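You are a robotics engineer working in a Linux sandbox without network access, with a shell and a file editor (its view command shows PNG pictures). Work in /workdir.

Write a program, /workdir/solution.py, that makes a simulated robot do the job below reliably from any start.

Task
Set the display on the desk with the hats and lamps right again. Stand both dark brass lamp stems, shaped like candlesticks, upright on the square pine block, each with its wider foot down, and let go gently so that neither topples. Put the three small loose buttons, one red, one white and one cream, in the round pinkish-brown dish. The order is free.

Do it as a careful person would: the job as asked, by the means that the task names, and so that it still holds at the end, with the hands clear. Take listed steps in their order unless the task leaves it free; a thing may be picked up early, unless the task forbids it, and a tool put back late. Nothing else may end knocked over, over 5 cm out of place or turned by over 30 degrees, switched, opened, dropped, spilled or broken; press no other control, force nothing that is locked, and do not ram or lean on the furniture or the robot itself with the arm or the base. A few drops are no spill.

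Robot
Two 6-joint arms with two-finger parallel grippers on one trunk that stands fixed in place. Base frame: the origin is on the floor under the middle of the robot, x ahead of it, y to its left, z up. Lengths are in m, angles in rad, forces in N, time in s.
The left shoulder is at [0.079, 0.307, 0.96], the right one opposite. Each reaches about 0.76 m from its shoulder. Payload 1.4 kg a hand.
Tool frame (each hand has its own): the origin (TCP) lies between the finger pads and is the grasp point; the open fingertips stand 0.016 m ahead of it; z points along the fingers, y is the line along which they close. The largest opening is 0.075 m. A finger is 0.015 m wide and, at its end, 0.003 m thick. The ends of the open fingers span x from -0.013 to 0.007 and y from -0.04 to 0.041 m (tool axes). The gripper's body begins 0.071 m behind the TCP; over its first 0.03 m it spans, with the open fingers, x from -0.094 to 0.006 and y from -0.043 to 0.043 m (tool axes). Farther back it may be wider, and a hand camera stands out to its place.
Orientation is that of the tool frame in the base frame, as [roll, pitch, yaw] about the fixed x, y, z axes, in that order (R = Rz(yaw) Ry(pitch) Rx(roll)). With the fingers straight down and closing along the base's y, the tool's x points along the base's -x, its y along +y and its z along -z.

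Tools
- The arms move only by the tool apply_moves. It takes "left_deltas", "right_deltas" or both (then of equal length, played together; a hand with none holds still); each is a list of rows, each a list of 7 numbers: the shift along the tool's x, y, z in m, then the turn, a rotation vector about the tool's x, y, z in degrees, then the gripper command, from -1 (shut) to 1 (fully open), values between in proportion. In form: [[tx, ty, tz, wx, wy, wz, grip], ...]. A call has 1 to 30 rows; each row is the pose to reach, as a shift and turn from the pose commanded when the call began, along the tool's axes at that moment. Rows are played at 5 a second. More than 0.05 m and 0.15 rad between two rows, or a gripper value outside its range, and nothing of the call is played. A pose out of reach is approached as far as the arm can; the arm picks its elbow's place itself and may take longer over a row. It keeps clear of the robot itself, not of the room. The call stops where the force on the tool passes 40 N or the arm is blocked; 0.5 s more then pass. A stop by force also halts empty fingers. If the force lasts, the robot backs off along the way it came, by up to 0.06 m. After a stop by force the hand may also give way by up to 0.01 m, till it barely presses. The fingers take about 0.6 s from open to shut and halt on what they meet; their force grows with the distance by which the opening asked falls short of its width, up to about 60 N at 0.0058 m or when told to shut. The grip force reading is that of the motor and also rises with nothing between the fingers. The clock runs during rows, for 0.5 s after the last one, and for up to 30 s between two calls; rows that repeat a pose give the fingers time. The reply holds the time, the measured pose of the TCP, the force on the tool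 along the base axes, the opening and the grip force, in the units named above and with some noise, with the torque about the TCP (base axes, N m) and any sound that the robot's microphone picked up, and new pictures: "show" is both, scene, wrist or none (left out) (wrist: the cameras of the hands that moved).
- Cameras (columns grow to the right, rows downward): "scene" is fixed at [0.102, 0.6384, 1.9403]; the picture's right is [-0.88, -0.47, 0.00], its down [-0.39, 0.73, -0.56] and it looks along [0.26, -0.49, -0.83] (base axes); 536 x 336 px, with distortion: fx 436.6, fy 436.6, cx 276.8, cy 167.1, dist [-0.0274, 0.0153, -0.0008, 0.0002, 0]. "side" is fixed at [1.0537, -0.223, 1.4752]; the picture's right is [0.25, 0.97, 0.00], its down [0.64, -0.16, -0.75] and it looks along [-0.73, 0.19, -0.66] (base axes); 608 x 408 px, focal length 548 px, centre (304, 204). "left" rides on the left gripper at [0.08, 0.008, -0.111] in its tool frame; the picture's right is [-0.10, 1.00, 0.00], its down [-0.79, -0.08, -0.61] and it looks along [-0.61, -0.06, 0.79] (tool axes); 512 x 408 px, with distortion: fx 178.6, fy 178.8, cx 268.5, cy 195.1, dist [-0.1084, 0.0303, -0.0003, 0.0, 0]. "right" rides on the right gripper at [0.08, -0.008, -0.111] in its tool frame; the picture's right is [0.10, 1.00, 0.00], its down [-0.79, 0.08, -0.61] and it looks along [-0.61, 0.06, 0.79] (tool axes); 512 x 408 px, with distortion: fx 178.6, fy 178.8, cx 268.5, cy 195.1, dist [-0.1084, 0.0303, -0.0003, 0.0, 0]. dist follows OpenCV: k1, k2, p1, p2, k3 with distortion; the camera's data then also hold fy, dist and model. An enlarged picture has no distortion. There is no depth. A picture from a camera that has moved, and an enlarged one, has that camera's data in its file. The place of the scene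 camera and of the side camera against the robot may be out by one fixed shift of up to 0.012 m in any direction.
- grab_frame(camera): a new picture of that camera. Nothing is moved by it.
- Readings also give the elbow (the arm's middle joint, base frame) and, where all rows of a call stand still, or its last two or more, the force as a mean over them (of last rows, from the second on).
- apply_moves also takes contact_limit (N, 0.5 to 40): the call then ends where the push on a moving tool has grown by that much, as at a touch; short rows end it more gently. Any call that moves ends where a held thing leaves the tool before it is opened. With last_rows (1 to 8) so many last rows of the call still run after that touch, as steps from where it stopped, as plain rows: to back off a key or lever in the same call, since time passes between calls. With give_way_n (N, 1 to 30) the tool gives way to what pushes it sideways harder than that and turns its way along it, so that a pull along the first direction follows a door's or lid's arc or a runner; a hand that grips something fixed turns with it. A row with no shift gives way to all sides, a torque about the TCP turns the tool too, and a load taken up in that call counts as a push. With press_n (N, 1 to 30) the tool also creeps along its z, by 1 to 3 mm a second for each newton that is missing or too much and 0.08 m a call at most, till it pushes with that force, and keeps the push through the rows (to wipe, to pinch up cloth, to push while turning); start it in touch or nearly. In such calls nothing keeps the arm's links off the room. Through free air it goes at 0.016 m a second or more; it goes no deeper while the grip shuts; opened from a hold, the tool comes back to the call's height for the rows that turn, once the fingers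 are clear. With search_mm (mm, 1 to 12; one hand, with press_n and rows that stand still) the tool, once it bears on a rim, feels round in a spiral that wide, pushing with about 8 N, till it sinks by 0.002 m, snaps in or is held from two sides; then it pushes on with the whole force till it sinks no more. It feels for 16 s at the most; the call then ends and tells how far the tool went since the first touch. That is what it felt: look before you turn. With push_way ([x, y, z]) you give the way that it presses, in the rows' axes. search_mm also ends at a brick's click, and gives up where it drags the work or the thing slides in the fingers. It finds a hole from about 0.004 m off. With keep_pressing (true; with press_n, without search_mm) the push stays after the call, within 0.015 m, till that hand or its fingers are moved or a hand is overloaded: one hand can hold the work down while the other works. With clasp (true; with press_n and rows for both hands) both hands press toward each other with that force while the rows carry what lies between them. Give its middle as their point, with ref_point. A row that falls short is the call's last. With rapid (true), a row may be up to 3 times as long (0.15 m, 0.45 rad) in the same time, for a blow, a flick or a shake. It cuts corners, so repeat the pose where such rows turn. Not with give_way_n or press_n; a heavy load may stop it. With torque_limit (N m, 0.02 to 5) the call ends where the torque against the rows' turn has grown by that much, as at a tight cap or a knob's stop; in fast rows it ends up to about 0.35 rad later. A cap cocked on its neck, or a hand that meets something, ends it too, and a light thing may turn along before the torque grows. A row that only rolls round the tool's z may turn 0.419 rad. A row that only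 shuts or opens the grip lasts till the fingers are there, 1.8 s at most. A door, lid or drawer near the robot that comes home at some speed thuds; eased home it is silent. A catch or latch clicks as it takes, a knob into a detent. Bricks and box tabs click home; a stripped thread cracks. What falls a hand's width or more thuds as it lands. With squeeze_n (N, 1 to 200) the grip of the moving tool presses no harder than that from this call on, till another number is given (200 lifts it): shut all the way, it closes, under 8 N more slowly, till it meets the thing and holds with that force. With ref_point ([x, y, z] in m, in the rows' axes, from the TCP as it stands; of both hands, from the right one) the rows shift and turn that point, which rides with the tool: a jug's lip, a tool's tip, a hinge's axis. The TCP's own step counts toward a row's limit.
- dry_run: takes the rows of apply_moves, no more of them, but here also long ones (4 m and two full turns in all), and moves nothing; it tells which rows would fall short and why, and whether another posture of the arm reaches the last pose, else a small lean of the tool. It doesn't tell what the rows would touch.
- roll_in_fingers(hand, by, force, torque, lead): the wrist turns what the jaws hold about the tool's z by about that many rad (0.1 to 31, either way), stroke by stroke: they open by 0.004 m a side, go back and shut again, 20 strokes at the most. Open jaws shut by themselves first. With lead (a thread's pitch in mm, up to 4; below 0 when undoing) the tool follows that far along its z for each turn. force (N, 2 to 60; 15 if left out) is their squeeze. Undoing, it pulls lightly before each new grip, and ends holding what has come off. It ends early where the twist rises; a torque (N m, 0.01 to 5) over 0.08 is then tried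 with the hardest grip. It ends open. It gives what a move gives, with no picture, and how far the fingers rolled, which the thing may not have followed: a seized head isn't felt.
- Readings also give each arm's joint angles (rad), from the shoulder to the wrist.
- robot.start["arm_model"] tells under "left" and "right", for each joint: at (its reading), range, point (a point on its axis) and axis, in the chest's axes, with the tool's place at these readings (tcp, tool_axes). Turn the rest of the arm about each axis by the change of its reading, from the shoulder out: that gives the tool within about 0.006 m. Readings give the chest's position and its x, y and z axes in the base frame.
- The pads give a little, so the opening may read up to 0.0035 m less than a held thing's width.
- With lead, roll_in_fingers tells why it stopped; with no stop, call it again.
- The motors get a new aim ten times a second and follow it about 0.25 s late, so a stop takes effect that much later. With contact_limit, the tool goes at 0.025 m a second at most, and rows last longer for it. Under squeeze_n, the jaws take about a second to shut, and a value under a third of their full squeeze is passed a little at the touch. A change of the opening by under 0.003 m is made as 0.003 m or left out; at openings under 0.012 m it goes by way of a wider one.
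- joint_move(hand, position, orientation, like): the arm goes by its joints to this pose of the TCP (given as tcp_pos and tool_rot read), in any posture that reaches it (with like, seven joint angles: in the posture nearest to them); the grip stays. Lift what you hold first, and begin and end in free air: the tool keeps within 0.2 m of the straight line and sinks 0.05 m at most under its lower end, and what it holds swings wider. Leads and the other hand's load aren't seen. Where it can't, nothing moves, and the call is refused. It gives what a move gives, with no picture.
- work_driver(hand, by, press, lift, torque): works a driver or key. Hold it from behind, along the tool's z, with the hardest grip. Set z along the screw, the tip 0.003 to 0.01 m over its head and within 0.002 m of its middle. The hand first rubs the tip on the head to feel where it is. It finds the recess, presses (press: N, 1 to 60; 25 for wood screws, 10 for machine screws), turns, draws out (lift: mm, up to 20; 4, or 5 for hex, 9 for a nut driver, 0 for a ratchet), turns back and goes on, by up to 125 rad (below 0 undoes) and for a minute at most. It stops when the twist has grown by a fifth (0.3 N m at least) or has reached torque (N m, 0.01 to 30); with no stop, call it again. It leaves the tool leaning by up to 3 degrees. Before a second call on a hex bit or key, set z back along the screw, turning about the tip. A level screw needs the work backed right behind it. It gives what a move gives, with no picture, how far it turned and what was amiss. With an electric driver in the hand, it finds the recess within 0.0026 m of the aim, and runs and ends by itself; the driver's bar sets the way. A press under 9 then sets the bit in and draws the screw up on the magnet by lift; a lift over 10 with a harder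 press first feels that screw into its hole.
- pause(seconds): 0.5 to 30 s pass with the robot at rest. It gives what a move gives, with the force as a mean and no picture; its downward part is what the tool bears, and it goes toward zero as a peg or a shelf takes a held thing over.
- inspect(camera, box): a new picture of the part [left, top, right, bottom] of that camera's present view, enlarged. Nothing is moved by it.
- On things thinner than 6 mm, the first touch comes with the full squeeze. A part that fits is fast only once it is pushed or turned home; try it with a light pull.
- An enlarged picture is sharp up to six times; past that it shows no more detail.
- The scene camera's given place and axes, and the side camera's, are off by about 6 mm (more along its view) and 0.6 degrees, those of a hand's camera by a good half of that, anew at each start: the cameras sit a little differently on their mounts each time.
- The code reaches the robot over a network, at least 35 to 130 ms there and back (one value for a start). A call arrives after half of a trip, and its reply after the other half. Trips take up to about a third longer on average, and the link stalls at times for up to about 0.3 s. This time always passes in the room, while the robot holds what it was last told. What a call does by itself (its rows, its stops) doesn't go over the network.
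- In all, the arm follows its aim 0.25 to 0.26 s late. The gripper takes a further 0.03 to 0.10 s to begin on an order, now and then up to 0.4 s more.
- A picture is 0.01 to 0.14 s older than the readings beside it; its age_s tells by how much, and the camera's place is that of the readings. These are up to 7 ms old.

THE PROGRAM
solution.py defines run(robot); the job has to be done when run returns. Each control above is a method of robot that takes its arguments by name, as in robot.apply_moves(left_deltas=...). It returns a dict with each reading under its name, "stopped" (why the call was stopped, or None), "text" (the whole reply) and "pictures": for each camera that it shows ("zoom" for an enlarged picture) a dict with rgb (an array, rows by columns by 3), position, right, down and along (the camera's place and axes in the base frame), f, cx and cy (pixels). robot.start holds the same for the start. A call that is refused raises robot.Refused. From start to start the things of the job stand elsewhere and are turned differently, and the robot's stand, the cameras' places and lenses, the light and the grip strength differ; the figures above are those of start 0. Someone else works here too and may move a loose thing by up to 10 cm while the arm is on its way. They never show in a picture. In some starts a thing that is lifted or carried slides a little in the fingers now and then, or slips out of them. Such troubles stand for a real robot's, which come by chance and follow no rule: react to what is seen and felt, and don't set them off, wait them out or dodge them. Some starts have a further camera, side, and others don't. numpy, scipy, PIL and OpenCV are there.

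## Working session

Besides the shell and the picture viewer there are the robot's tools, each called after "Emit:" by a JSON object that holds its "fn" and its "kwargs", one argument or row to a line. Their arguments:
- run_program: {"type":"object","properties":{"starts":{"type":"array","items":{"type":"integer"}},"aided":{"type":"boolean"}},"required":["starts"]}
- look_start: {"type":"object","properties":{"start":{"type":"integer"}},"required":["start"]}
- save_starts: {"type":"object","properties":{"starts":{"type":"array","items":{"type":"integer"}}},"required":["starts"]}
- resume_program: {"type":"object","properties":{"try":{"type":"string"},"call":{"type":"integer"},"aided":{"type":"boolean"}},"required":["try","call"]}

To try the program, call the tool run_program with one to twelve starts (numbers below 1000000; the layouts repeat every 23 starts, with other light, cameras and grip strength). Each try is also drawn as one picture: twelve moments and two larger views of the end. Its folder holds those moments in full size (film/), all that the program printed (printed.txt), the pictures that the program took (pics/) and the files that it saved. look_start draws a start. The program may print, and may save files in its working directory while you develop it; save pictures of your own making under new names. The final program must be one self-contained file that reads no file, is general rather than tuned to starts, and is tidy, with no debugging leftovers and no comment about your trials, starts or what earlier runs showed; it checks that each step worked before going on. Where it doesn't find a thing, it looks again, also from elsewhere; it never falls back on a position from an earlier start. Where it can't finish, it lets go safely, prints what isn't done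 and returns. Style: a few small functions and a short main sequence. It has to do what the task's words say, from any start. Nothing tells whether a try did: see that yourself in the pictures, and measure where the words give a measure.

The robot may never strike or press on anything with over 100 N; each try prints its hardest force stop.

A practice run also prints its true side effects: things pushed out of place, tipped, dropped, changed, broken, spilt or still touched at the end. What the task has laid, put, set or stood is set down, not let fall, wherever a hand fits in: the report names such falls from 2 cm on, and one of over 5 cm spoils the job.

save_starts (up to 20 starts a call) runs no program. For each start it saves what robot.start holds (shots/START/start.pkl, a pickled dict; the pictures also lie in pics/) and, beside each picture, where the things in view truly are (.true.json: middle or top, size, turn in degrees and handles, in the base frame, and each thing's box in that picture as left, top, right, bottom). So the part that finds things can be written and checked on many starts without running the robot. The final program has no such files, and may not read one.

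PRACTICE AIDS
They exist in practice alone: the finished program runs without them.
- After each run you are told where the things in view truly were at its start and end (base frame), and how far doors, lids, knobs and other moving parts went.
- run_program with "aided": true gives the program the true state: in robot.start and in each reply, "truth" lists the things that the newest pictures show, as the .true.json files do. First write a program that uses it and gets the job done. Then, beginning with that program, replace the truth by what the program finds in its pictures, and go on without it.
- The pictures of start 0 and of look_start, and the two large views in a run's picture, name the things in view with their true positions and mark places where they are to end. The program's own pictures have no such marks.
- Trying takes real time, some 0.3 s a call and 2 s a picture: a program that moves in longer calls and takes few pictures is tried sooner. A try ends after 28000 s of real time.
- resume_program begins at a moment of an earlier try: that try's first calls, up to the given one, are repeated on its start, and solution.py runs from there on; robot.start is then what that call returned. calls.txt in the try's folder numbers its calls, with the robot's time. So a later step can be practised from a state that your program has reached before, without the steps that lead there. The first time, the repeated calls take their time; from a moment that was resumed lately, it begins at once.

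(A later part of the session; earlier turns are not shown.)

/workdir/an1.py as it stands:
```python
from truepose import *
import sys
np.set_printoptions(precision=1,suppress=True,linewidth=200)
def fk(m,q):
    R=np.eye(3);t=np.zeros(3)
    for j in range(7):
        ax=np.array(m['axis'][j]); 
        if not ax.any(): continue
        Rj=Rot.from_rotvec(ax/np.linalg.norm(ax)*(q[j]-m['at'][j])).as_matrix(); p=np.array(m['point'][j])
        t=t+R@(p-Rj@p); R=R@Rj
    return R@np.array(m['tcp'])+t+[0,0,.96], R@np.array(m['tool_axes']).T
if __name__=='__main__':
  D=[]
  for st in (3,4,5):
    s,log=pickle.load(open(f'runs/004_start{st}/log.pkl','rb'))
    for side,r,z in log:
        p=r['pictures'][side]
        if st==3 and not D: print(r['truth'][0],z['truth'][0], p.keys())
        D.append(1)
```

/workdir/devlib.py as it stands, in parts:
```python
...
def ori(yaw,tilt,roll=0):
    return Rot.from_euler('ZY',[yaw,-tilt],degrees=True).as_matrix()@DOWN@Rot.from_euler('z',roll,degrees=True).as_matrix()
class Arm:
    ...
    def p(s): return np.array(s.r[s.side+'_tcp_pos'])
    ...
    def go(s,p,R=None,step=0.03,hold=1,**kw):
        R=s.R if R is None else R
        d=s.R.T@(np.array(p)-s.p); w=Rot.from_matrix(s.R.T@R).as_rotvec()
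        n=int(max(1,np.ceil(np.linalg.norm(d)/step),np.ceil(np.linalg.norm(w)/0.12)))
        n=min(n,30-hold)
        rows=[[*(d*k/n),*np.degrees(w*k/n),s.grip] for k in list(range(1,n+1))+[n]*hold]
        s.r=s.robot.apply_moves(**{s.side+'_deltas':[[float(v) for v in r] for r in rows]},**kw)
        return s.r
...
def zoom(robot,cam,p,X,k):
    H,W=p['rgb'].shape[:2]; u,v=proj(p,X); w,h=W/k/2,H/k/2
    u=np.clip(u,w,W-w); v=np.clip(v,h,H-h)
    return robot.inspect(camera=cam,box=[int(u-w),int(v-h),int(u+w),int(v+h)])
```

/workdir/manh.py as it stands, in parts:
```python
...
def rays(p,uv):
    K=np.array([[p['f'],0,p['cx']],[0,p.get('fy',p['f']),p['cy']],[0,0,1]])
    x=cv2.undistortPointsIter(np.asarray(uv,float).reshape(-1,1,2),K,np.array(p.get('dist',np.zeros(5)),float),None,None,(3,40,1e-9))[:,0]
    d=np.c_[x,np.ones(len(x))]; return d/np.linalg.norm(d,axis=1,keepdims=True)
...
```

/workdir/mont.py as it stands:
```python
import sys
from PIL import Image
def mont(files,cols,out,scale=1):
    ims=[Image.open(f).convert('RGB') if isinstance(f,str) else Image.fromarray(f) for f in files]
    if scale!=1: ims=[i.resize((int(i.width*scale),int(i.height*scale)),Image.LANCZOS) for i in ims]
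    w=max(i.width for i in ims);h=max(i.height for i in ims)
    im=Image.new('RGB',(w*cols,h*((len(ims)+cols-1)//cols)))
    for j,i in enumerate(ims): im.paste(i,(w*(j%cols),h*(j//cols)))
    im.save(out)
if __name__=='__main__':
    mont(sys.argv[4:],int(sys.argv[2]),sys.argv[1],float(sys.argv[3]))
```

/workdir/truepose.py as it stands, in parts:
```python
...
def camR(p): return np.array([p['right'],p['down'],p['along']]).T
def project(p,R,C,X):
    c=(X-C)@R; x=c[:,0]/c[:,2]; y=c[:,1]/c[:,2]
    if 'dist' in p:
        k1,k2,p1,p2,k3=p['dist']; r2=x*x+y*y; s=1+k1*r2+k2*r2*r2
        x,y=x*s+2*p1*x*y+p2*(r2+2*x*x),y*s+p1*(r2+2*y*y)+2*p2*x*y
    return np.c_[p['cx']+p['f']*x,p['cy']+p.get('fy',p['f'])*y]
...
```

```bash
cd /workdir; cat > ba.py <<'E'
from manh import *
from scipy.sparse import lil_matrix
import sys
sift=cv2.SIFT_create(contrastThreshold=0.02,enable_precise_upscale=True)
def feats(p):
    g=cv2.cvtColor(p['rgb'],cv2.COLOR_RGB2GRAY).astype(np.float32); g=(np.sqrt(g/255)*255).astype(np.uint8)
    m=np.full(g.shape,255,np.uint8)
    cv2.fillPoly(m,[np.array([(215,165),(135,255),(190,330),(190,408),(350,408),(350,330),(405,255),(320,165),(310,245),(230,245)])],0)
    k,d=sift.detectAndCompute(g,m); d=np.sqrt(d/d.sum(1,keepdims=True))
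    return rays(p,np.array([x.pt for x in k])+OFF),d
OFF=0.5
def epi(R1,C1,a,R2,C2,b):
    a=a@R1.T;b=b@R2.T;t=C2-C1;t=t/np.linalg.norm(t)
    n1=np.cross(t,a);n2=np.cross(t,b)
    return (n1*b).sum(1)/np.sqrt((n1**2).sum(1)+(n2**2).sum(1)+1e-6)
def solve(P):
    F=[feats(p) for p in P]; M=[]
    for i in range(len(P)):
        for j in range(i):
            m=[a for a,b in cv2.BFMatcher().knnMatch(F[i][1],F[j][1],k=2) if a.distance<0.75*b.distance]
            if len(m)<20: continue
            a=F[i][0][[x.queryIdx for x in m]]; b=F[j][0][[x.trainIdx for x in m]]
            E,ok=cv2.findEssentialMat(a[:,:2]/a[:,2:],b[:,:2]/b[:,2:],np.eye(3),cv2.RANSAC,0.999,0.008); ok=ok[:,0]>0
            ok&=np.abs(epi(camR(P[i]),P[i]['position'],a,camR(P[j]),P[j]['position'],b))<0.15
            if ok.sum()>=20: M.append((i,j,a[ok],b[ok]))
    def res(x):
        x=x.reshape(-1,6); R=[Rot.from_rotvec(q[:3]).as_matrix()@camR(p) for q,p in zip(x,P)]; C=[p['position']+q[3:] for q,p in zip(x,P)]
        e=np.concatenate([epi(R[i],C[i],a,R[j],C[j],b) for i,j,a,b in M])/0.003
        return np.r_[e/(1+e*e)**0.35,(x/[.1,.1,.1,.02,.02,.02]).ravel()]
    r=least_squares(res,np.zeros(6*len(P)),x_scale=0.01,max_nfev=25)
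    print(len(M),len(r.fun),np.median(np.abs(r.fun))*0.003)
    return r.x.reshape(-1,6),[sum(len(a) for i,j,a,b in M if k in(i,j)) for k in range(len(P))]
if __name__=='__main__':
  np.set_printoptions(precision=1,suppress=True,linewidth=200)
  out={}
  for st in (3,4,5):
    s,log=pickle.load(open(f'runs/004_start{st}/log.pkl','rb'))
    P=[r['pictures'][side] for side,r,z in log]
    x,n=solve(P); out[st]=x,n
    if st==3:
      for (side,r,z),q,k in zip(log,x,n):
        R=Rot.from_euler('xyz',r[side+'_tool_rot']).as_matrix()
        print(side,np.array(r[side+'_joint angles']),np.degrees(q[:3]),np.degrees(R.T@q[:3]),q[3:]*1000,k)
  pickle.dump(out,open('ba.pkl','wb'))
E
time python3 ba.py
```

```text
151 7046 0.001190988857725357
right [0.1 0.1 0.  1.7 1.4 1.6 0.1] [ 1.1 -2.8  1.2] [-1.  -2.8 -1.2] [ 0.8 -4.6 -0.8] 144
right [ 0.3 -0.2  0.   1.8  1.   1.3 -0.8] [ 1.8 -1.8  1.4] [ 0.2 -2.7 -1.1] [ 5.4 -2.8  9.1] 155
right [0.8 0.5 0.  0.9 1.4 2.1 1. ] [3.6 0.1 1.4] [-3.6  1.2  0.8] [-10.6   9.6   2.3] 555
right [0.7 0.  0.  1.8 1.1 2.  1.1] [ 3.5 -0.5  1.7] [-3.8  1.1  0.1] [-11.1   4.9   7.3] 220
right [ 0.5  0.1  0.   1.3  1.2  1.4 -0.2] [ 2.9 -1.4  1.7] [-1.9 -2.9 -1. ] [3.1 4.8 1.4] 400
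right [ 0.6  0.2  0.   1.6  1.   1.6 -0.1] [ 3.2 -1.1  1.4] [-2.3 -2.9 -0.4] [-1.8  1.9 -0.5] 428
right [ 0.3 -0.1  0.   1.6  1.3  1.7  0.1] [ 2.  -2.3  1.8] [-2.3 -2.6 -0.8] [3.4 0.5 2.8] 662
right [ 0.6  0.4  0.   1.2  1.4  1.6 -0. ] [ 3.3 -0.9  1.1] [-2.3 -2.6 -0.7] [ 0.4  2.8 -3.1] 592
right [ 0.5 -0.4  0.   1.9  1.1  1.9  0.3] [ 3.1 -1.3  2.1] [-3.5 -1.8  0.2] [-0.4  3.6  9.1] 573
right [ 0.8  0.4  0.   1.2  1.4  1.6 -0.1] [3.9 0.2 1. ] [-2.7 -3.  -0.3] [-0.6  5.9 -2.5] 358
right [0.7 0.3 0.  1.4 1.2 1.7 0.5] [ 3.7 -0.2  1.5] [-3.9 -0.9 -0.7] [-7.7  2.9  2.6] 406
right [ 0.2 -0.3  0.   2.   1.1  1.8  0.9] [ 1.6 -2.5  1.9] [-3.4 -0.7 -0.6] [-3.9 -0.6  8.3] 278
right [ 0.1 -0.2  0.   1.9  1.1  1.6  0.4] [ 0.8 -2.6  1.6] [-2.1 -2.1 -1.1] [ 0.4 -2.3  5.2] 366
right [0.5 0.3 0.  1.2 1.3 1.7 0.5] [ 2.5 -1.7  1.4] [-3.  -1.5 -0.5] [-2.3  2.8 -0.8] 504
right [ 0.4  0.2  0.   1.3  1.5  1.5 -0.2] [ 2.5 -1.8  1.4] [-1.2 -2.9 -1.2] [ 4.3  1.8 -1.1] 361
right [-0.1 -0.   0.   2.   0.7  1.1 -0.3] [ 0.  -2.2  1.2] [-0.3 -1.7 -1.8] [-6.1 -2.   6.4] 23
left [-0.3  0.1  0.   1.7  1.4  1.6 -0.3] [-0.4  0.9 -1.5] [0.4 0.9 1.5] [-4.5 10.4 -6.8] 161
left [ 0.2  0.1  0.   1.7  1.1  1.6 -0.3] [-0.1  0.9 -1.2] [0.9 0.7 1. ] [ 0.8  0.8 -5.2] 501
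left [ 0.5 -0.3  0.   1.9  1.3  2.   1.3] [-0.6  1.4 -1. ] [-0.1  1.5  0.9] [ 0.2 -3.8  2.2] 350
left [0.6 0.1 0.  1.3 1.3 2.1 1.2] [-0.3  1.6 -1. ] [-0.2  1.6  1. ] [ 4.9 -3.7 -2. ] 306
left [0.6 0.2 0.  1.2 1.5 1.7 0.5] [-0.9  0.9 -1.2] [1.2 0.9 0.9] [ 6.2 -3.5 -1.3] 678
left [0.7 0.4 0.  1.3 1.1 1.9 0.7] [-0.8  1.3 -1.5] [1.2 1.3 1.1] [ 2.4 -3.2 -1.8] 625
left [0.5 0.  0.  1.8 0.8 1.8 0.3] [-0.1  1.2 -1.2] [0.9 1.1 0.9] [-1.7 -3.4 -0.7] 627
left [0.5 0.1 0.  1.6 0.9 1.7 0.4] [-0.   0.7 -0.8] [0.5 0.8 0.5] [ 1.9 -2.3 -2.5] 719
left [ 0.2 -0.1  0.   1.9  1.   1.4 -0.6] [-0.1  0.6 -1.4] [0.9 0.3 1.2] [-0.9 -1.9 -3.4] 260
left [0.7 0.1 0.  1.8 1.1 1.6 0.2] [-1.1  1.2 -1.2] [1.8 0.4 0.8] [ 0.5 -7.1 -0.2] 278
left [0.7 0.5 0.  0.9 1.5 1.8 0.9] [-1.   1.5 -1.7] [1.1 1.6 1.4] [ 5.5 -5.  -0.8] 637
left [0.2 0.1 0.  1.4 1.4 1.6 0. ] [-0.4  1.  -1.5] [0.8 0.8 1.4] [ 2.7  0.9 -3.9] 691
left [ 0.4  0.4  0.   1.3  1.3  1.5 -0.2] [-0.5  0.7 -1.1] [1.1 0.3 0.8] [ 3.  -2.8 -6.5] 284
left [ 0.1 -0.   0.   1.7  1.   1.2 -0.7] [ 0.3  0.1 -1. ] [0.6 0.2 0.9] [ 1.8 -0.4 -6.9] 153
left [0.6 0.2 0.  1.6 0.8 1.7 0.4] [-0.4  0.8 -1.1] [1.  0.8 0.6] [ 1.5 -4.2 -2.9] 704
left [ 0.2  0.1  0.   1.6  1.4  1.6 -0.1] [-0.5  0.9 -1.6] [0.9 0.7 1.4] [ 2.5  0.3 -3.4] 709
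165 8118 0.0010976885524233311
156 7466 0.0010948647391003177
real	2m17.477s
user	2m45.722s
sys	0m1.070s
```

```bash
cd /workdir; cat > an2.py <<'E'
from manh import *
np.set_printoptions(precision=2,suppress=True,linewidth=200)
B=pickle.load(open('ba.pkl','rb'))
J=[0,1,3,4,5,6]
def chain(m,q):
    R=np.eye(3);t=np.zeros(3);A=[];P=[]
    for j in J:
        ax=np.array(m['axis'][j]); p=np.array(m['point'][j])
        A.append(R@ax);P.append(R@p+t+[0,0,.96])
        Rj=Rot.from_rotvec(ax/np.linalg.norm(ax)*(q[j]-m['at'][j])).as_matrix()
        t=t+R@(p-Rj@p); R=R@Rj
    return np.array(A),np.array(P),R@np.array(m['tcp'])+t+[0,0,.96],R@np.array(m['tool_axes']).T
if __name__=='__main__':
 for st in (3,4,5):
    s,log=pickle.load(open(f'runs/004_start{st}/log.pkl','rb')); x,n=B[st]
    fe=[np.r_[(chain(s['arm_model'][side],r[side+'_joint angles'])[2]-r[side+'_tcp_pos'])*1000] for side,r,z in log]
    print('fk err',np.abs(fe).max(0))
    for mode in ('off','off+sag','off+sag+bl'):
        rows=[];y=[];W=[]
        prev={k:np.array(s[k+'_joint angles'])[J] for k in('left','right')}
        for (side,r,z),q,k in zip(log,x,n):
            A,P,tcp,R=chain(s['arm_model'][side],r[side+'_joint angles']); C=r['pictures'][side]['position']
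            Jm=np.r_[A.T,np.cross(A,C-P).T]
            qq=np.array(r[side+'_joint angles'])[J]; sg=np.sign(qq-prev[side]); prev[side]=qq
            ms=[(0.5*(P[1]+P[2]),1.4,2),(0.5*(P[2]+P[3]),1.0,3),(0.5*(P[3]+P[4]),.45,4),(P[5],.4,5),(P[5]+R[:,2]*.05,.5,6)]
            tau=np.array([sum(np.cross(c-P[j],[0,0,-9.8*m])@A[j] for c,m,l in ms if j<l) for j in range(6)])
            M=np.zeros((6,7+2*24)); M[:3,:3]=np.eye(3); M[3:,:3]=np.cross(np.eye(3),C-[.3,0,1.1]).T; M[3:,3:6]=np.eye(3); M[3:,6]=C-[.3,0,1.1]
            o=7+24*(side=='left'); M[:,o:o+6]=Jm; M[:3,o+6:o+9]=R; M[3:,o+9:o+12]=R
            if 'sag' in mode: M[:,o+12:o+18]=Jm*tau
            if 'bl' in mode: M[:,o+18:o+24]=Jm*sg
            if k>200: rows.append(M);y.append(q)
        M=np.concatenate(rows);y=np.concatenate(y);w=np.tile([1/.002]*3+[1/.001]*3,len(rows))
        pr=np.r_[[1]*7,np.tile([.04]*6+[.005]*3+[.003]*3+[.005]*6+[.005]*6,2)]
        th=np.linalg.lstsq(np.r_[M*w[:,None],np.diag(1/pr)],np.r_[y*w,0*pr],rcond=None)[0]
        e=(y-M@th).reshape(-1,6)
        print(st,mode,np.degrees(e[:,:3].std(0)),e[:,3:].std(0)*1000,'gauge',np.degrees(th[:3]),th[3:7]*1000)
    for o in(7,31): print('   off',np.degrees(th[o:o+6]),'sag',np.degrees(th[o+12:o+18]),'bl',np.degrees(th[o+18:o+24]))
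E
python3 an2.py
```

```text
fk err [0.61 0.67 0.62]
3 off [0.1  0.11 0.2 ] [0.75 0.77 0.81] gauge [-0.97  2.34 -0.28] [-8.88 -6.06  3.02 -0.27]
3 off+sag [0.08 0.09 0.2 ] [0.74 0.81 0.83] gauge [-0.87  2.45 -0.29] [-8.17 -6.26  2.72 -0.61]
3 off+sag+bl [0.08 0.09 0.12] [0.81 0.73 0.74] gauge [-0.91  2.47 -0.31] [-7.95 -6.4   1.33  2.1 ]
   off [ 1.3  -0.29  1.2  -5.24 -1.54 -0.03] sag [-0.    0.03 -0.14 -0.19  0.29  0.  ] bl [-0.17  0.01 -0.05 -0.06 -0.07 -0.05]
   off [-1.13  0.53  0.01 -2.1   0.55 -2.25] sag [-0.   -0.    0.02  0.05  0.16  0.  ] bl [-0.1   0.1   0.02 -0.01 -0.08 -0.05]
fk err [0.48 0.59 0.71]
4 off [0.11 0.15 0.16] [1.28 0.76 0.92] gauge [-0.8  -3.72 -1.88] [  6.95  -9.18   1.88 -25.99]
4 off+sag [0.1  0.11 0.16] [1.29 0.79 0.96] gauge [-0.8  -3.69 -1.81] [  7.12  -9.     2.31 -26.44]
4 off+sag+bl [0.09 0.08 0.09] [1.29 0.67 0.85] gauge [-0.82 -3.69 -1.8 ] [  7.62  -9.05   1.48 -24.6 ]
   off [ 1.9  -0.22  0.59  0.82 -0.84 -2.67] sag [ 0.    0.05 -0.08  0.13  0.26 -0.  ] bl [-0.15 -0.07 -0.12 -0.13 -0.09  0.01]
   off [-2.22  1.64 -2.29  6.36  0.52 -0.13] sag [-0.    0.01  0.36  0.07  0.13 -0.  ] bl [-0.13 -0.    0.02 -0.05 -0.05 -0.02]
fk err [0.51 0.42 0.53]
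5 off [0.1  0.1  0.12] [1.27 1.22 0.91] gauge [ 0.23  1.87 -1.65] [ -4.81   0.49  -3.49 -10.26]
5 off+sag [0.08 0.08 0.12] [1.17 1.2  0.92] gauge [ 0.22  1.95 -1.71] [ -3.95  -0.02  -3.19 -11.09]
5 off+sag+bl [0.08 0.07 0.09] [1.1  1.05 0.86] gauge [ 0.14  1.88 -1.7 ] [-3.72  0.08 -3.85 -9.48]
   off [ 1.39 -0.57  0.56 -2.43  1.19 -4.22] sag [ 0.    0.02 -0.2   0.14  0.26  0.  ] bl [-0.12 -0.   -0.09 -0.12 -0.09  0.03]
   off [-0.21  0.85 -2.3  -0.04  1.81  2.25] sag [-0.    0.06  0.18  0.09  0.18  0.  ] bl [-0.08  0.07  0.03  0.03 -0.03 -0.01]
```

```bash
cd /workdir; cat > probe.py <<'E'
def run(robot):
    a=Arm(robot,'right'); sp=robot.start['pictures']['side']; out=[]
    p=np.array([.33,-.2,1.0]); a.go(p)
    d=sp['position']-p-[0,0,.08]; yaw=np.degrees(np.arctan2(d[1],d[0])); el=np.degrees(np.arctan2(d[2],np.hypot(*d[:2])))
    for roll,g in((90,1),(0,1),(0,-.3)):
        a.grip=g; a.go(p,ori(yaw,el-5,roll),hold=4)
        z=zoom(robot,'side',sp,a.p+a.R@[-.02,0,-.1],1.7); out.append((a.r,z))
    a.grip=1; a.go(p,ori(0,10))
    b=Arm(robot,'left')
    b.go([.40,.22,1.0],ori(-20,30))
    for X,t in(([.48,.17,.90],60),):
        r=b.go(X,ori(-20,t),show='wrist'); print(r['stopped'],r['left_joint angles'])
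        z=zoom(robot,'left',r['pictures']['left'],[.562,.142,.832],2); out.append((b.r,z))
    pickle.dump(out,open('log.pkl','wb'))
E
cat devlib.py probe.py > solution.py
```

```text
(no output)
```

Emit:
{"fn": "run_program", "kwargs": {
  "starts": [3]
}}

```text
start 3: the program ran to its end; ended at 17 s after 11 calls; force stops 0; side effects: none; picture: runs/005_start3/film.png
truly, at the start (base frame, m): tarnished brass stem middle [0.562, 0.142, 0.832], turned 121.0 degrees; pine lamp plinth middle [0.456, -0.003, 0.777], turned -135.0 degrees; tarnished brass stem middle [0.441, -0.246, 0.832], turned 112.0 degrees; red button middle [0.503, -0.276, 0.762], turned -32.0 degrees; pin dish middle [0.49, -0.132, 0.772], turned -135.0 degrees; white button middle [0.519, -0.331, 0.762], turned 34.0 degrees; cream button middle [0.565, -0.184, 0.762], turned 45.0 degrees; needle book middle [0.368, -0.127, 0.767], turned -125.0 degrees; sketch pad middle [0.347, -0.643, 0.959], turned -127.0 degrees; black felt cloche middle [0.679, -0.297, 0.835], turned -135.0 degrees; candle bulb middle [0.653, -0.073, 1.107], turned -135.0 degrees; tapered stone lamp middle [0.653, -0.073, 0.912], turned -135.0 degrees
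truly, at the end (base frame, m): tarnished brass stem middle [0.562, 0.142, 0.832], turned 121.0 degrees; pine lamp plinth middle [0.456, -0.003, 0.777], turned -135.0 degrees; tarnished brass stem middle [0.441, -0.246, 0.832], turned 112.0 degrees; red button middle [0.503, -0.276, 0.762], turned -32.0 degrees; pin dish middle [0.49, -0.132, 0.772], turned -135.0 degrees; white button middle [0.519, -0.331, 0.762], turned 34.0 degrees; cream button middle [0.565, -0.184, 0.762], turned 45.0 degrees; needle book middle [0.368, -0.127, 0.767], turned -125.0 degrees; square white lamp middle [0.74, 0.203, 0.905], turned -135.0 degrees; bare shade frame middle [0.74, 0.203, 1.061], turned -135.0 degrees; tapered stone lamp middle [0.653, -0.073, 0.912], turned -135.0 degrees; desk drawer three middle [0.657, 0.003, 0.67], slid to 0.0 (shut 0.0, open 0.287); candle bulb middle [0.653, -0.073, 1.107], turned -135.0 degrees; black felt cloche middle [0.679, -0.297, 0.835], turned -135.0 degrees
truly, parts that move: desk drawer three slides from 0 (shut) to 287 (open) mm: 0 at the start, 0 to 0 on the way, 0 at the end
None [0.283, 0.15, 0.0, 2.347, -0.412, 1.513, -0.04]
```

```bash
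cd /workdir; python3 - <<'E'
from manh import *
from mont import mont
out=pickle.load(open('runs/005_start3/log.pkl','rb'))
ims=[]
for k,(r,z) in enumerate(out[:3]):
    p=z['pictures']['zoom']; R=Rot.from_euler('xyz',r['right_tool_rot']).as_matrix(); t=np.array(r['right_tcp_pos'])
    u,v=np.meshgrid(np.arange(-.14,.14,.0005),np.arange(-.28,.04,.0005))
    L=np.stack([u,0*u,v],-1) if k==0 else np.stack([0*u-.044,u,v],-1)
    uv=project(p,camR(p),p['position'],L.reshape(-1,3)@R.T+t).reshape(*u.shape,2).astype(np.float32)
    im=cv2.remap(((p['rgb']/255)**.5*255).astype(np.uint8),uv,None,cv2.INTER_LINEAR)
    im[::40,::4]=(255,255,0); im[::4,::40]=(255,255,0); im[560,:]=(255,0,0); im[:,280]=(255,0,0)
    ims.append(im)
mont(ims,3,'pics/m.png')
mont([out[3][0]['pictures']['left']['rgb'],out[3][1]['pictures']['zoom']['rgb']],2,'pics/m2.png')
E
```

```text
(no output)
```

View /workdir/pics/m.png

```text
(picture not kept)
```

View /workdir/pics/m2.png

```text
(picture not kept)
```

```bash
cd /workdir; python3 - <<'E'
from manh import *
from an2 import chain
from mont import mont
out=pickle.load(open('runs/005_start3/log.pkl','rb'))
s=pickle.load(open('shots/3/start.pkl','rb'))
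r,z=out[3]; p=z['pictures']['zoom']
q=np.array(r['left_joint angles']); _,_,t0,R0=chain(s['arm_model']['left'],q)
q2=q+np.radians([-1.13,0.53,0,0.01,-2.1,0.55,-2.25]); _,_,t1,R1=chain(s['arm_model']['left'],q2)
D=R1@R0.T; R=D@camR(p); C=t1+D@(p['position']-t0)
S=np.array([.562,.142,.76]); d=S-C; n=np.array([-d[1],d[0],0]); n/=np.linalg.norm(n)
u,v=np.meshgrid(np.arange(-.04,.04,.0002),np.arange(.16,-.03,-.0002))
X=S+u[...,None]*n+v[...,None]*[0,0,1]
uv=project(p,R,C,X.reshape(-1,3)).reshape(*u.shape,2).astype(np.float32)
im=cv2.remap(((p['rgb']/255)**.5*255).astype(np.uint8),uv,None,cv2.INTER_CUBIC)
im[::50,::4]=(255,255,0); im[::4,::50]=(255,255,0)
mont([im],1,'pics/m.png'); print(C)
for k in (0,3,7):
  s=pickle.load(open(f'shots/{k}/start.pkl','rb'))
  for side in('left','right'):
    A,P,t,R=chain(s['arm_model'][side],[0,0,0,np.pi/2,0,np.pi/2,0]); np.set_printoptions(precision=4,suppress=True)
    if k==0:print(side,A.round(2).tolist(),P.round(4).tolist(),t,R.round(3).tolist())
    p=s['pictures'][side]; R=Rot.from_euler('xyz',s[side+'_tool_rot']).as_matrix(); print(R.T@(p['position']-s[side+'_tcp_pos']),R.T@p['along'])
E
```

```text
[0.37 0.23 0.89]
left [[0.0, 0.0, -1.0], [0.0, 1.0, 0.0], [0.0, 1.0, 0.0], [0.0, 1.0, 0.0], [-0.0, 0.0, 1.0], [-1.0, 0.0, 0.0]] [[0.06, 0.3, 0.9191], [0.08, 0.2999, 0.96], [0.08, 0.3, 1.224], [0.325, 0.3, 1.284], [0.399, 0.3, 1.3234], [0.4343, 0.3, 1.284]] [0.5653 0.2999 1.24  ] [[-0.0, 0.0, 1.0], [0.0, 1.0, -0.0], [-1.0, 0.0, -0.0]]
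[ 0.0797  0.0078 -0.1097] [-0.6097 -0.0566  0.7906]
right [[0.0, 0.0, 1.0], [0.0, 1.0, 0.0], [0.0, 1.0, -0.0], [0.0, 1.0, 0.0], [0.0, -0.0, -1.0], [1.0, -0.0, 0.0]] [[0.06, -0.3, 0.9191], [0.08, -0.3, 0.96], [0.08, -0.3, 1.224], [0.325, -0.3, 1.284], [0.399, -0.3, 1.3236], [0.4343, -0.3001, 1.284]] [ 0.5654 -0.3     1.2401] [[0.0, 0.0, 1.0], [0.0, 1.0, -0.0], [-1.0, 0.0, 0.0]]
[ 0.0812 -0.008  -0.1099] [-0.6097  0.062   0.7902]
[ 0.0808  0.0083 -0.11  ] [-0.6109 -0.0605  0.7893]
[ 0.08   -0.0084 -0.11  ] [-0.6108  0.0586  0.7897]
[ 0.0807  0.0073 -0.1102] [-0.609  -0.0591  0.791 ]
[ 0.0795 -0.0071 -0.1096] [-0.6088  0.0597  0.7912]
```

View /workdir/pics/m.png

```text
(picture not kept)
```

```bash
mkdir -p /workdir/src; cd /workdir
cat > src/a_arm.py <<'E'
"""Stand both lamp stems on the pine block and put the three buttons in the dish."""
import itertools
from dataclasses import dataclass

import cv2
import numpy as np
from scipy import ndimage
from scipy.optimize import least_squares
from scipy.spatial.transform import Rotation

DESK = 0.76
UP = np.array([0.0, 0.0, 1.0])
OPEN = 0.075


# ---------------------------------------------------------------- geometry

def pose(position=(0, 0, 0), turn=(0, 0, 0)):
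    """A 4x4 pose from a position and a rotation matrix or vector."""
    out = np.eye(4)
    out[:3, :3] = turn if np.ndim(turn) == 2 else cv2.Rodrigues(np.array(turn, float))[0]
    out[:3, 3] = position
    return out


def placed(frame, points):
    return np.asarray(points) @ frame[:3, :3].T + frame[:3, 3]


def unit(vectors):
    return vectors / (np.linalg.norm(vectors, axis=-1, keepdims=True) + 1e-12)


def gap(start, end):
    """The shift and the rotation vector from one pose to another, in base axes."""
    return end[:3, 3] - start[:3, 3], cv2.Rodrigues(end[:3, :3] @ start[:3, :3].T)[0].ravel()


def between(start, end, share):
    shift, turn = gap(start, end)
    return pose(start[:3, 3] + share * shift, pose(turn=share * turn)[:3, :3] @ start[:3, :3])


def hand_pose(position, heading, tilt, roll=0):
    """Fingers down, then swung forward by tilt toward heading (degrees)."""
    turn = Rotation.from_euler("ZYZ", [heading, 180 - tilt, roll], degrees=True)
    return pose(position, turn.as_matrix())


# ---------------------------------------------------------------- arms and cameras

class Arm:
    """One arm. Its poses are true ones: the readings corrected by the calibration."""

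    def __init__(self, robot, side):
        self.robot, self.side, self.reply = robot, side, robot.start
        model = robot.start["arm_model"][side]
        chest = pose(robot.start["chest position"], np.transpose(robot.start["chest axes"]))
        self.axes = unit(np.array(model["axis"]) @ chest[:3, :3].T)
        self.pivots = placed(chest, model["point"])
        self.rest = np.array(model["at"])
        self.home = chest @ pose(model["tcp"], np.transpose(model["tool_axes"]))
        self.limits = np.array(model["range"])
        self.errors = np.zeros(20)  # 7 joint offsets, 7 joint sags, camera mount shift and turn
        self.opening = OPEN

    def read(self, name):
        return np.array(self.reply[f"{self.side}_{name}"])

    def chain(self, joints):
        """The tool's pose and each joint's axis and pivot at these joint angles."""
        frame, axes, pivots = np.eye(4), [], []
        for axis, pivot, angle in zip(self.axes, self.pivots, joints - self.rest):
            axes.append(frame[:3, :3] @ axis)
            pivots.append(placed(frame, pivot))
            step = pose(turn=axis * angle)
            step[:3, 3] = pivot - step[:3, :3] @ pivot
            frame = frame @ step
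        return frame @ self.home, np.array(axes), np.array(pivots)

    def correction(self, joints):
        """What turns a pose read at these joint angles into the true one."""
        tool, axes, pivots = self.chain(joints)
        lever = np.cross(axes, placed(tool, [-0.044, 0, -0.12]) - pivots)[:, 2]
        return self.chain(joints + self.errors[:7] - self.errors[7:14] * lever)[0] @ np.linalg.inv(tool)

    def solve(self, target, joints):
        """The joint angles for a pose, starting from the given ones; None if out of reach."""
        for _ in range(25):
            tool, axes, pivots = self.chain(joints)
            miss = np.concatenate(gap(tool, target))
            if np.abs(miss).max() < 2e-4:
                return joints
            jacobian = np.hstack([np.cross(axes, tool[:3, 3] - pivots), axes])
            step = jacobian @ np.linalg.solve(jacobian.T @ jacobian + 1e-5 * np.eye(6), miss)
            joints = joints + step / max(1, np.abs(step).max() / 0.5)
        return None

    @property
    def reading(self):
        return pose(self.read("tcp_pos"), Rotation.from_euler("xyz", self.read("tool_rot")).as_matrix())

    @property
    def tool(self):
        return self.correction(self.read("joint angles")) @ self.reading

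    def play(self, rows, **options):
        grip = 2 * self.opening / OPEN - 1
        options[f"{self.side}_deltas"] = [[*map(float, row), grip] for row in rows]
        self.reply = self.robot.apply_moves(**options)
        return self.reply["stopped"]

    def move(self, target, speed=0.15, **options):
        """Go straight to a true pose; returns why the move was stopped, if it was."""
        joints = self.read("joint angles")
        there = self.solve(np.linalg.inv(self.correction(joints)) @ target, joints)
        aim = np.linalg.inv(self.correction(joints if there is None else there)) @ target
        shift, turn = (self.reading[:3, :3].T @ part for part in gap(self.reading, aim))
        count = int(min(29, 1 + max(np.linalg.norm(shift) / speed * 5, np.linalg.norm(turn) / 0.12)))
        shares = np.minimum(np.arange(1, count + 2) / count, 1)
        return self.play(np.outer(shares, [*shift, *np.degrees(turn)]), **options)

    def look(self, centre=None, radius=None):
        """A picture from the hand: the whole view, or enlarged round a ball in the room."""
        if centre is None:
            return View(self, self.robot.grab_frame(camera=self.side)["pictures"][self.side])
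        first = View(self, self.robot.start["pictures"][self.side])
        first.given = self.reading @ np.linalg.inv(self.home) @ first.given
        ball = first.pixels(centre + radius * np.vstack([np.eye(3), -np.eye(3)]))
        size = np.array(first.rgb.shape[1::-1])
        half = size / 2 * np.clip((np.ptp(ball, axis=0) / size).max(), 1 / 5, 0.7)
        middle = np.clip(ball.mean(axis=0), half, size - half)
        box = [int(edge) for edge in (*(middle - half), *(middle + half))]
        return View(self, self.robot.inspect(camera=self.side, box=box)["pictures"]["zoom"])


class View:
    """A hand camera's picture, with the lens and the posture it was taken in."""

    def __init__(self, arm, picture):
        self.arm, self.joints, self.rgb = arm, arm.read("joint angles"), picture["rgb"]
        self.given = pose(picture["position"], np.transpose([picture[k] for k in ("right", "down", "along")]))
        self.lens = np.array([[picture["f"], 0, picture["cx"] - 0.5],
                              [0, picture.get("fy", picture["f"]), picture["cy"] - 0.5], [0, 0, 1]])
        self.distortion = np.array(picture.get("dist", np.zeros(5)), float)

    @property
    def camera(self):
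        return self.arm.correction(self.joints) @ self.given @ pose(*self.arm.errors[14:].reshape(2, 3))

    def pixels(self, points):
        local = placed(np.linalg.inv(self.camera), points)
        flat = np.clip(local[..., :2] / np.maximum(local[..., 2:], 1e-3), -9, 9)
        square = (flat ** 2).sum(axis=-1, keepdims=True)
        k1, k2, p1, p2, _ = self.distortion
        flat = flat * (1 + k1 * square + k2 * square ** 2 + 2 * flat @ [[p2], [p1]]) + square * [p2, p1]
        return flat * np.diag(self.lens)[:2] + self.lens[:2, 2]

    def rays(self, pixels):
        flat = cv2.undistortPointsIter(np.reshape(pixels, (-1, 1, 2)).astype(float), self.lens,
                                       self.distortion, None, None, (cv2.TERM_CRITERIA_COUNT, 40, 0))
        return unit(np.insert(flat[:, 0], 2, 1, axis=1))
E
cat > probe.py <<'E'

import pickle
SURVEY = [(0.33,0.22,1.04,0,15,0),(0.40,0.20,1.03,-10,15,0),(0.42,0.12,1.00,-40,12,0),(0.36,0.12,1.12,20,30,0),
 (0.42,0.03,0.99,10,10,0),(0.40,-0.04,1.04,-10,35,0),(0.42,0.02,0.99,35,70,0),(0.33,0.08,0.99,70,25,0),(0.42,0.15,1.02,-5,55,-30),(0.30,0.15,1.02,20,20,30)]
def survey_pose(side,x,y,z,h,t,r):
    s=1 if side=='right' else -1
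    return hand_pose([x,-s*y,z],s*h,t,s*r)
def run(robot):
    log=[]
    for side in('right','left'):
        a=Arm(robot,side)
        for k,s in enumerate(SURVEY):
            st=a.move(survey_pose(side,*s),show='wrist')
            if st: print(side,k,st)
            log.append((side,a.reply,a.reply['pictures'][side]))
            if k in(1,4):
                log.append((side,a.reply,robot.inspect(camera=side,box=[130,10,400,225])['pictures']['zoom']))
        a.move(a.home)
    pickle.dump((robot.start,log),open('log.pkl','wb'))
E
cat src/a_arm.py probe.py > solution.py; python3 - <<'E'
from solution import *
class R: start=pickle.load(open('shots/3/start.pkl','rb'))
np.set_printoptions(precision=2,suppress=True)
for side in('right','left'):
  a=Arm(R,side)
  for s in SURVEY: print(a.solve(survey_pose(side,*s),a.rest))
E
```

```text
[ 0.29 -0.01  0.    1.58  1.32  1.64  0.28]
[0.29 0.27 0.   1.3  1.34 1.69 0.45]
[0.44 0.53 0.   1.05 1.48 1.76 1.13]
[0.57 0.12 0.   1.15 1.35 1.68 0.19]
[0.63 0.87 0.   0.52 1.6  1.65 0.45]
[0.89 0.78 0.   0.51 1.52 2.1  0.98]
[ 0.68 -0.01  0.    2.27 -0.34  1.64  0.02]
[ 0.64  0.09  0.    1.7   0.98  1.33 -0.54]
[ 0.63 -0.07  0.    1.98  0.41  2.14 -0.06]
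[ 0.49 -0.14  0.    1.8   1.13  1.62  0.66]
[ 0.29 -0.01  0.    1.58  1.32  1.64  0.28]
[0.29 0.27 0.   1.3  1.34 1.69 0.45]
[0.45 0.53 0.   1.05 1.48 1.76 1.13]
[0.57 0.12 0.   1.15 1.35 1.68 0.19]
[0.63 0.87 0.   0.51 1.6  1.65 0.45]
[0.89 0.78 0.   0.51 1.52 2.1  0.98]
[ 0.68 -0.    0.    2.27 -0.34  1.64  0.02]
[ 0.64  0.09  0.    1.7   0.98  1.33 -0.54]
[ 0.63 -0.07  0.    1.98  0.41  2.14 -0.06]
[ 0.49 -0.14  0.    1.8   1.13  1.62  0.66]
```

```bash
cd /workdir; sed -i 's/(0.42,0.03,0.99,10,10,0),(0.40,-0.04,1.04,-10,35,0)/(0.42,0.03,0.98,10,15,0),(0.40,-0.04,1.03,-10,38,0)/' probe.py; cat src/a_arm.py probe.py > solution.py
```

```text
(no output)
```

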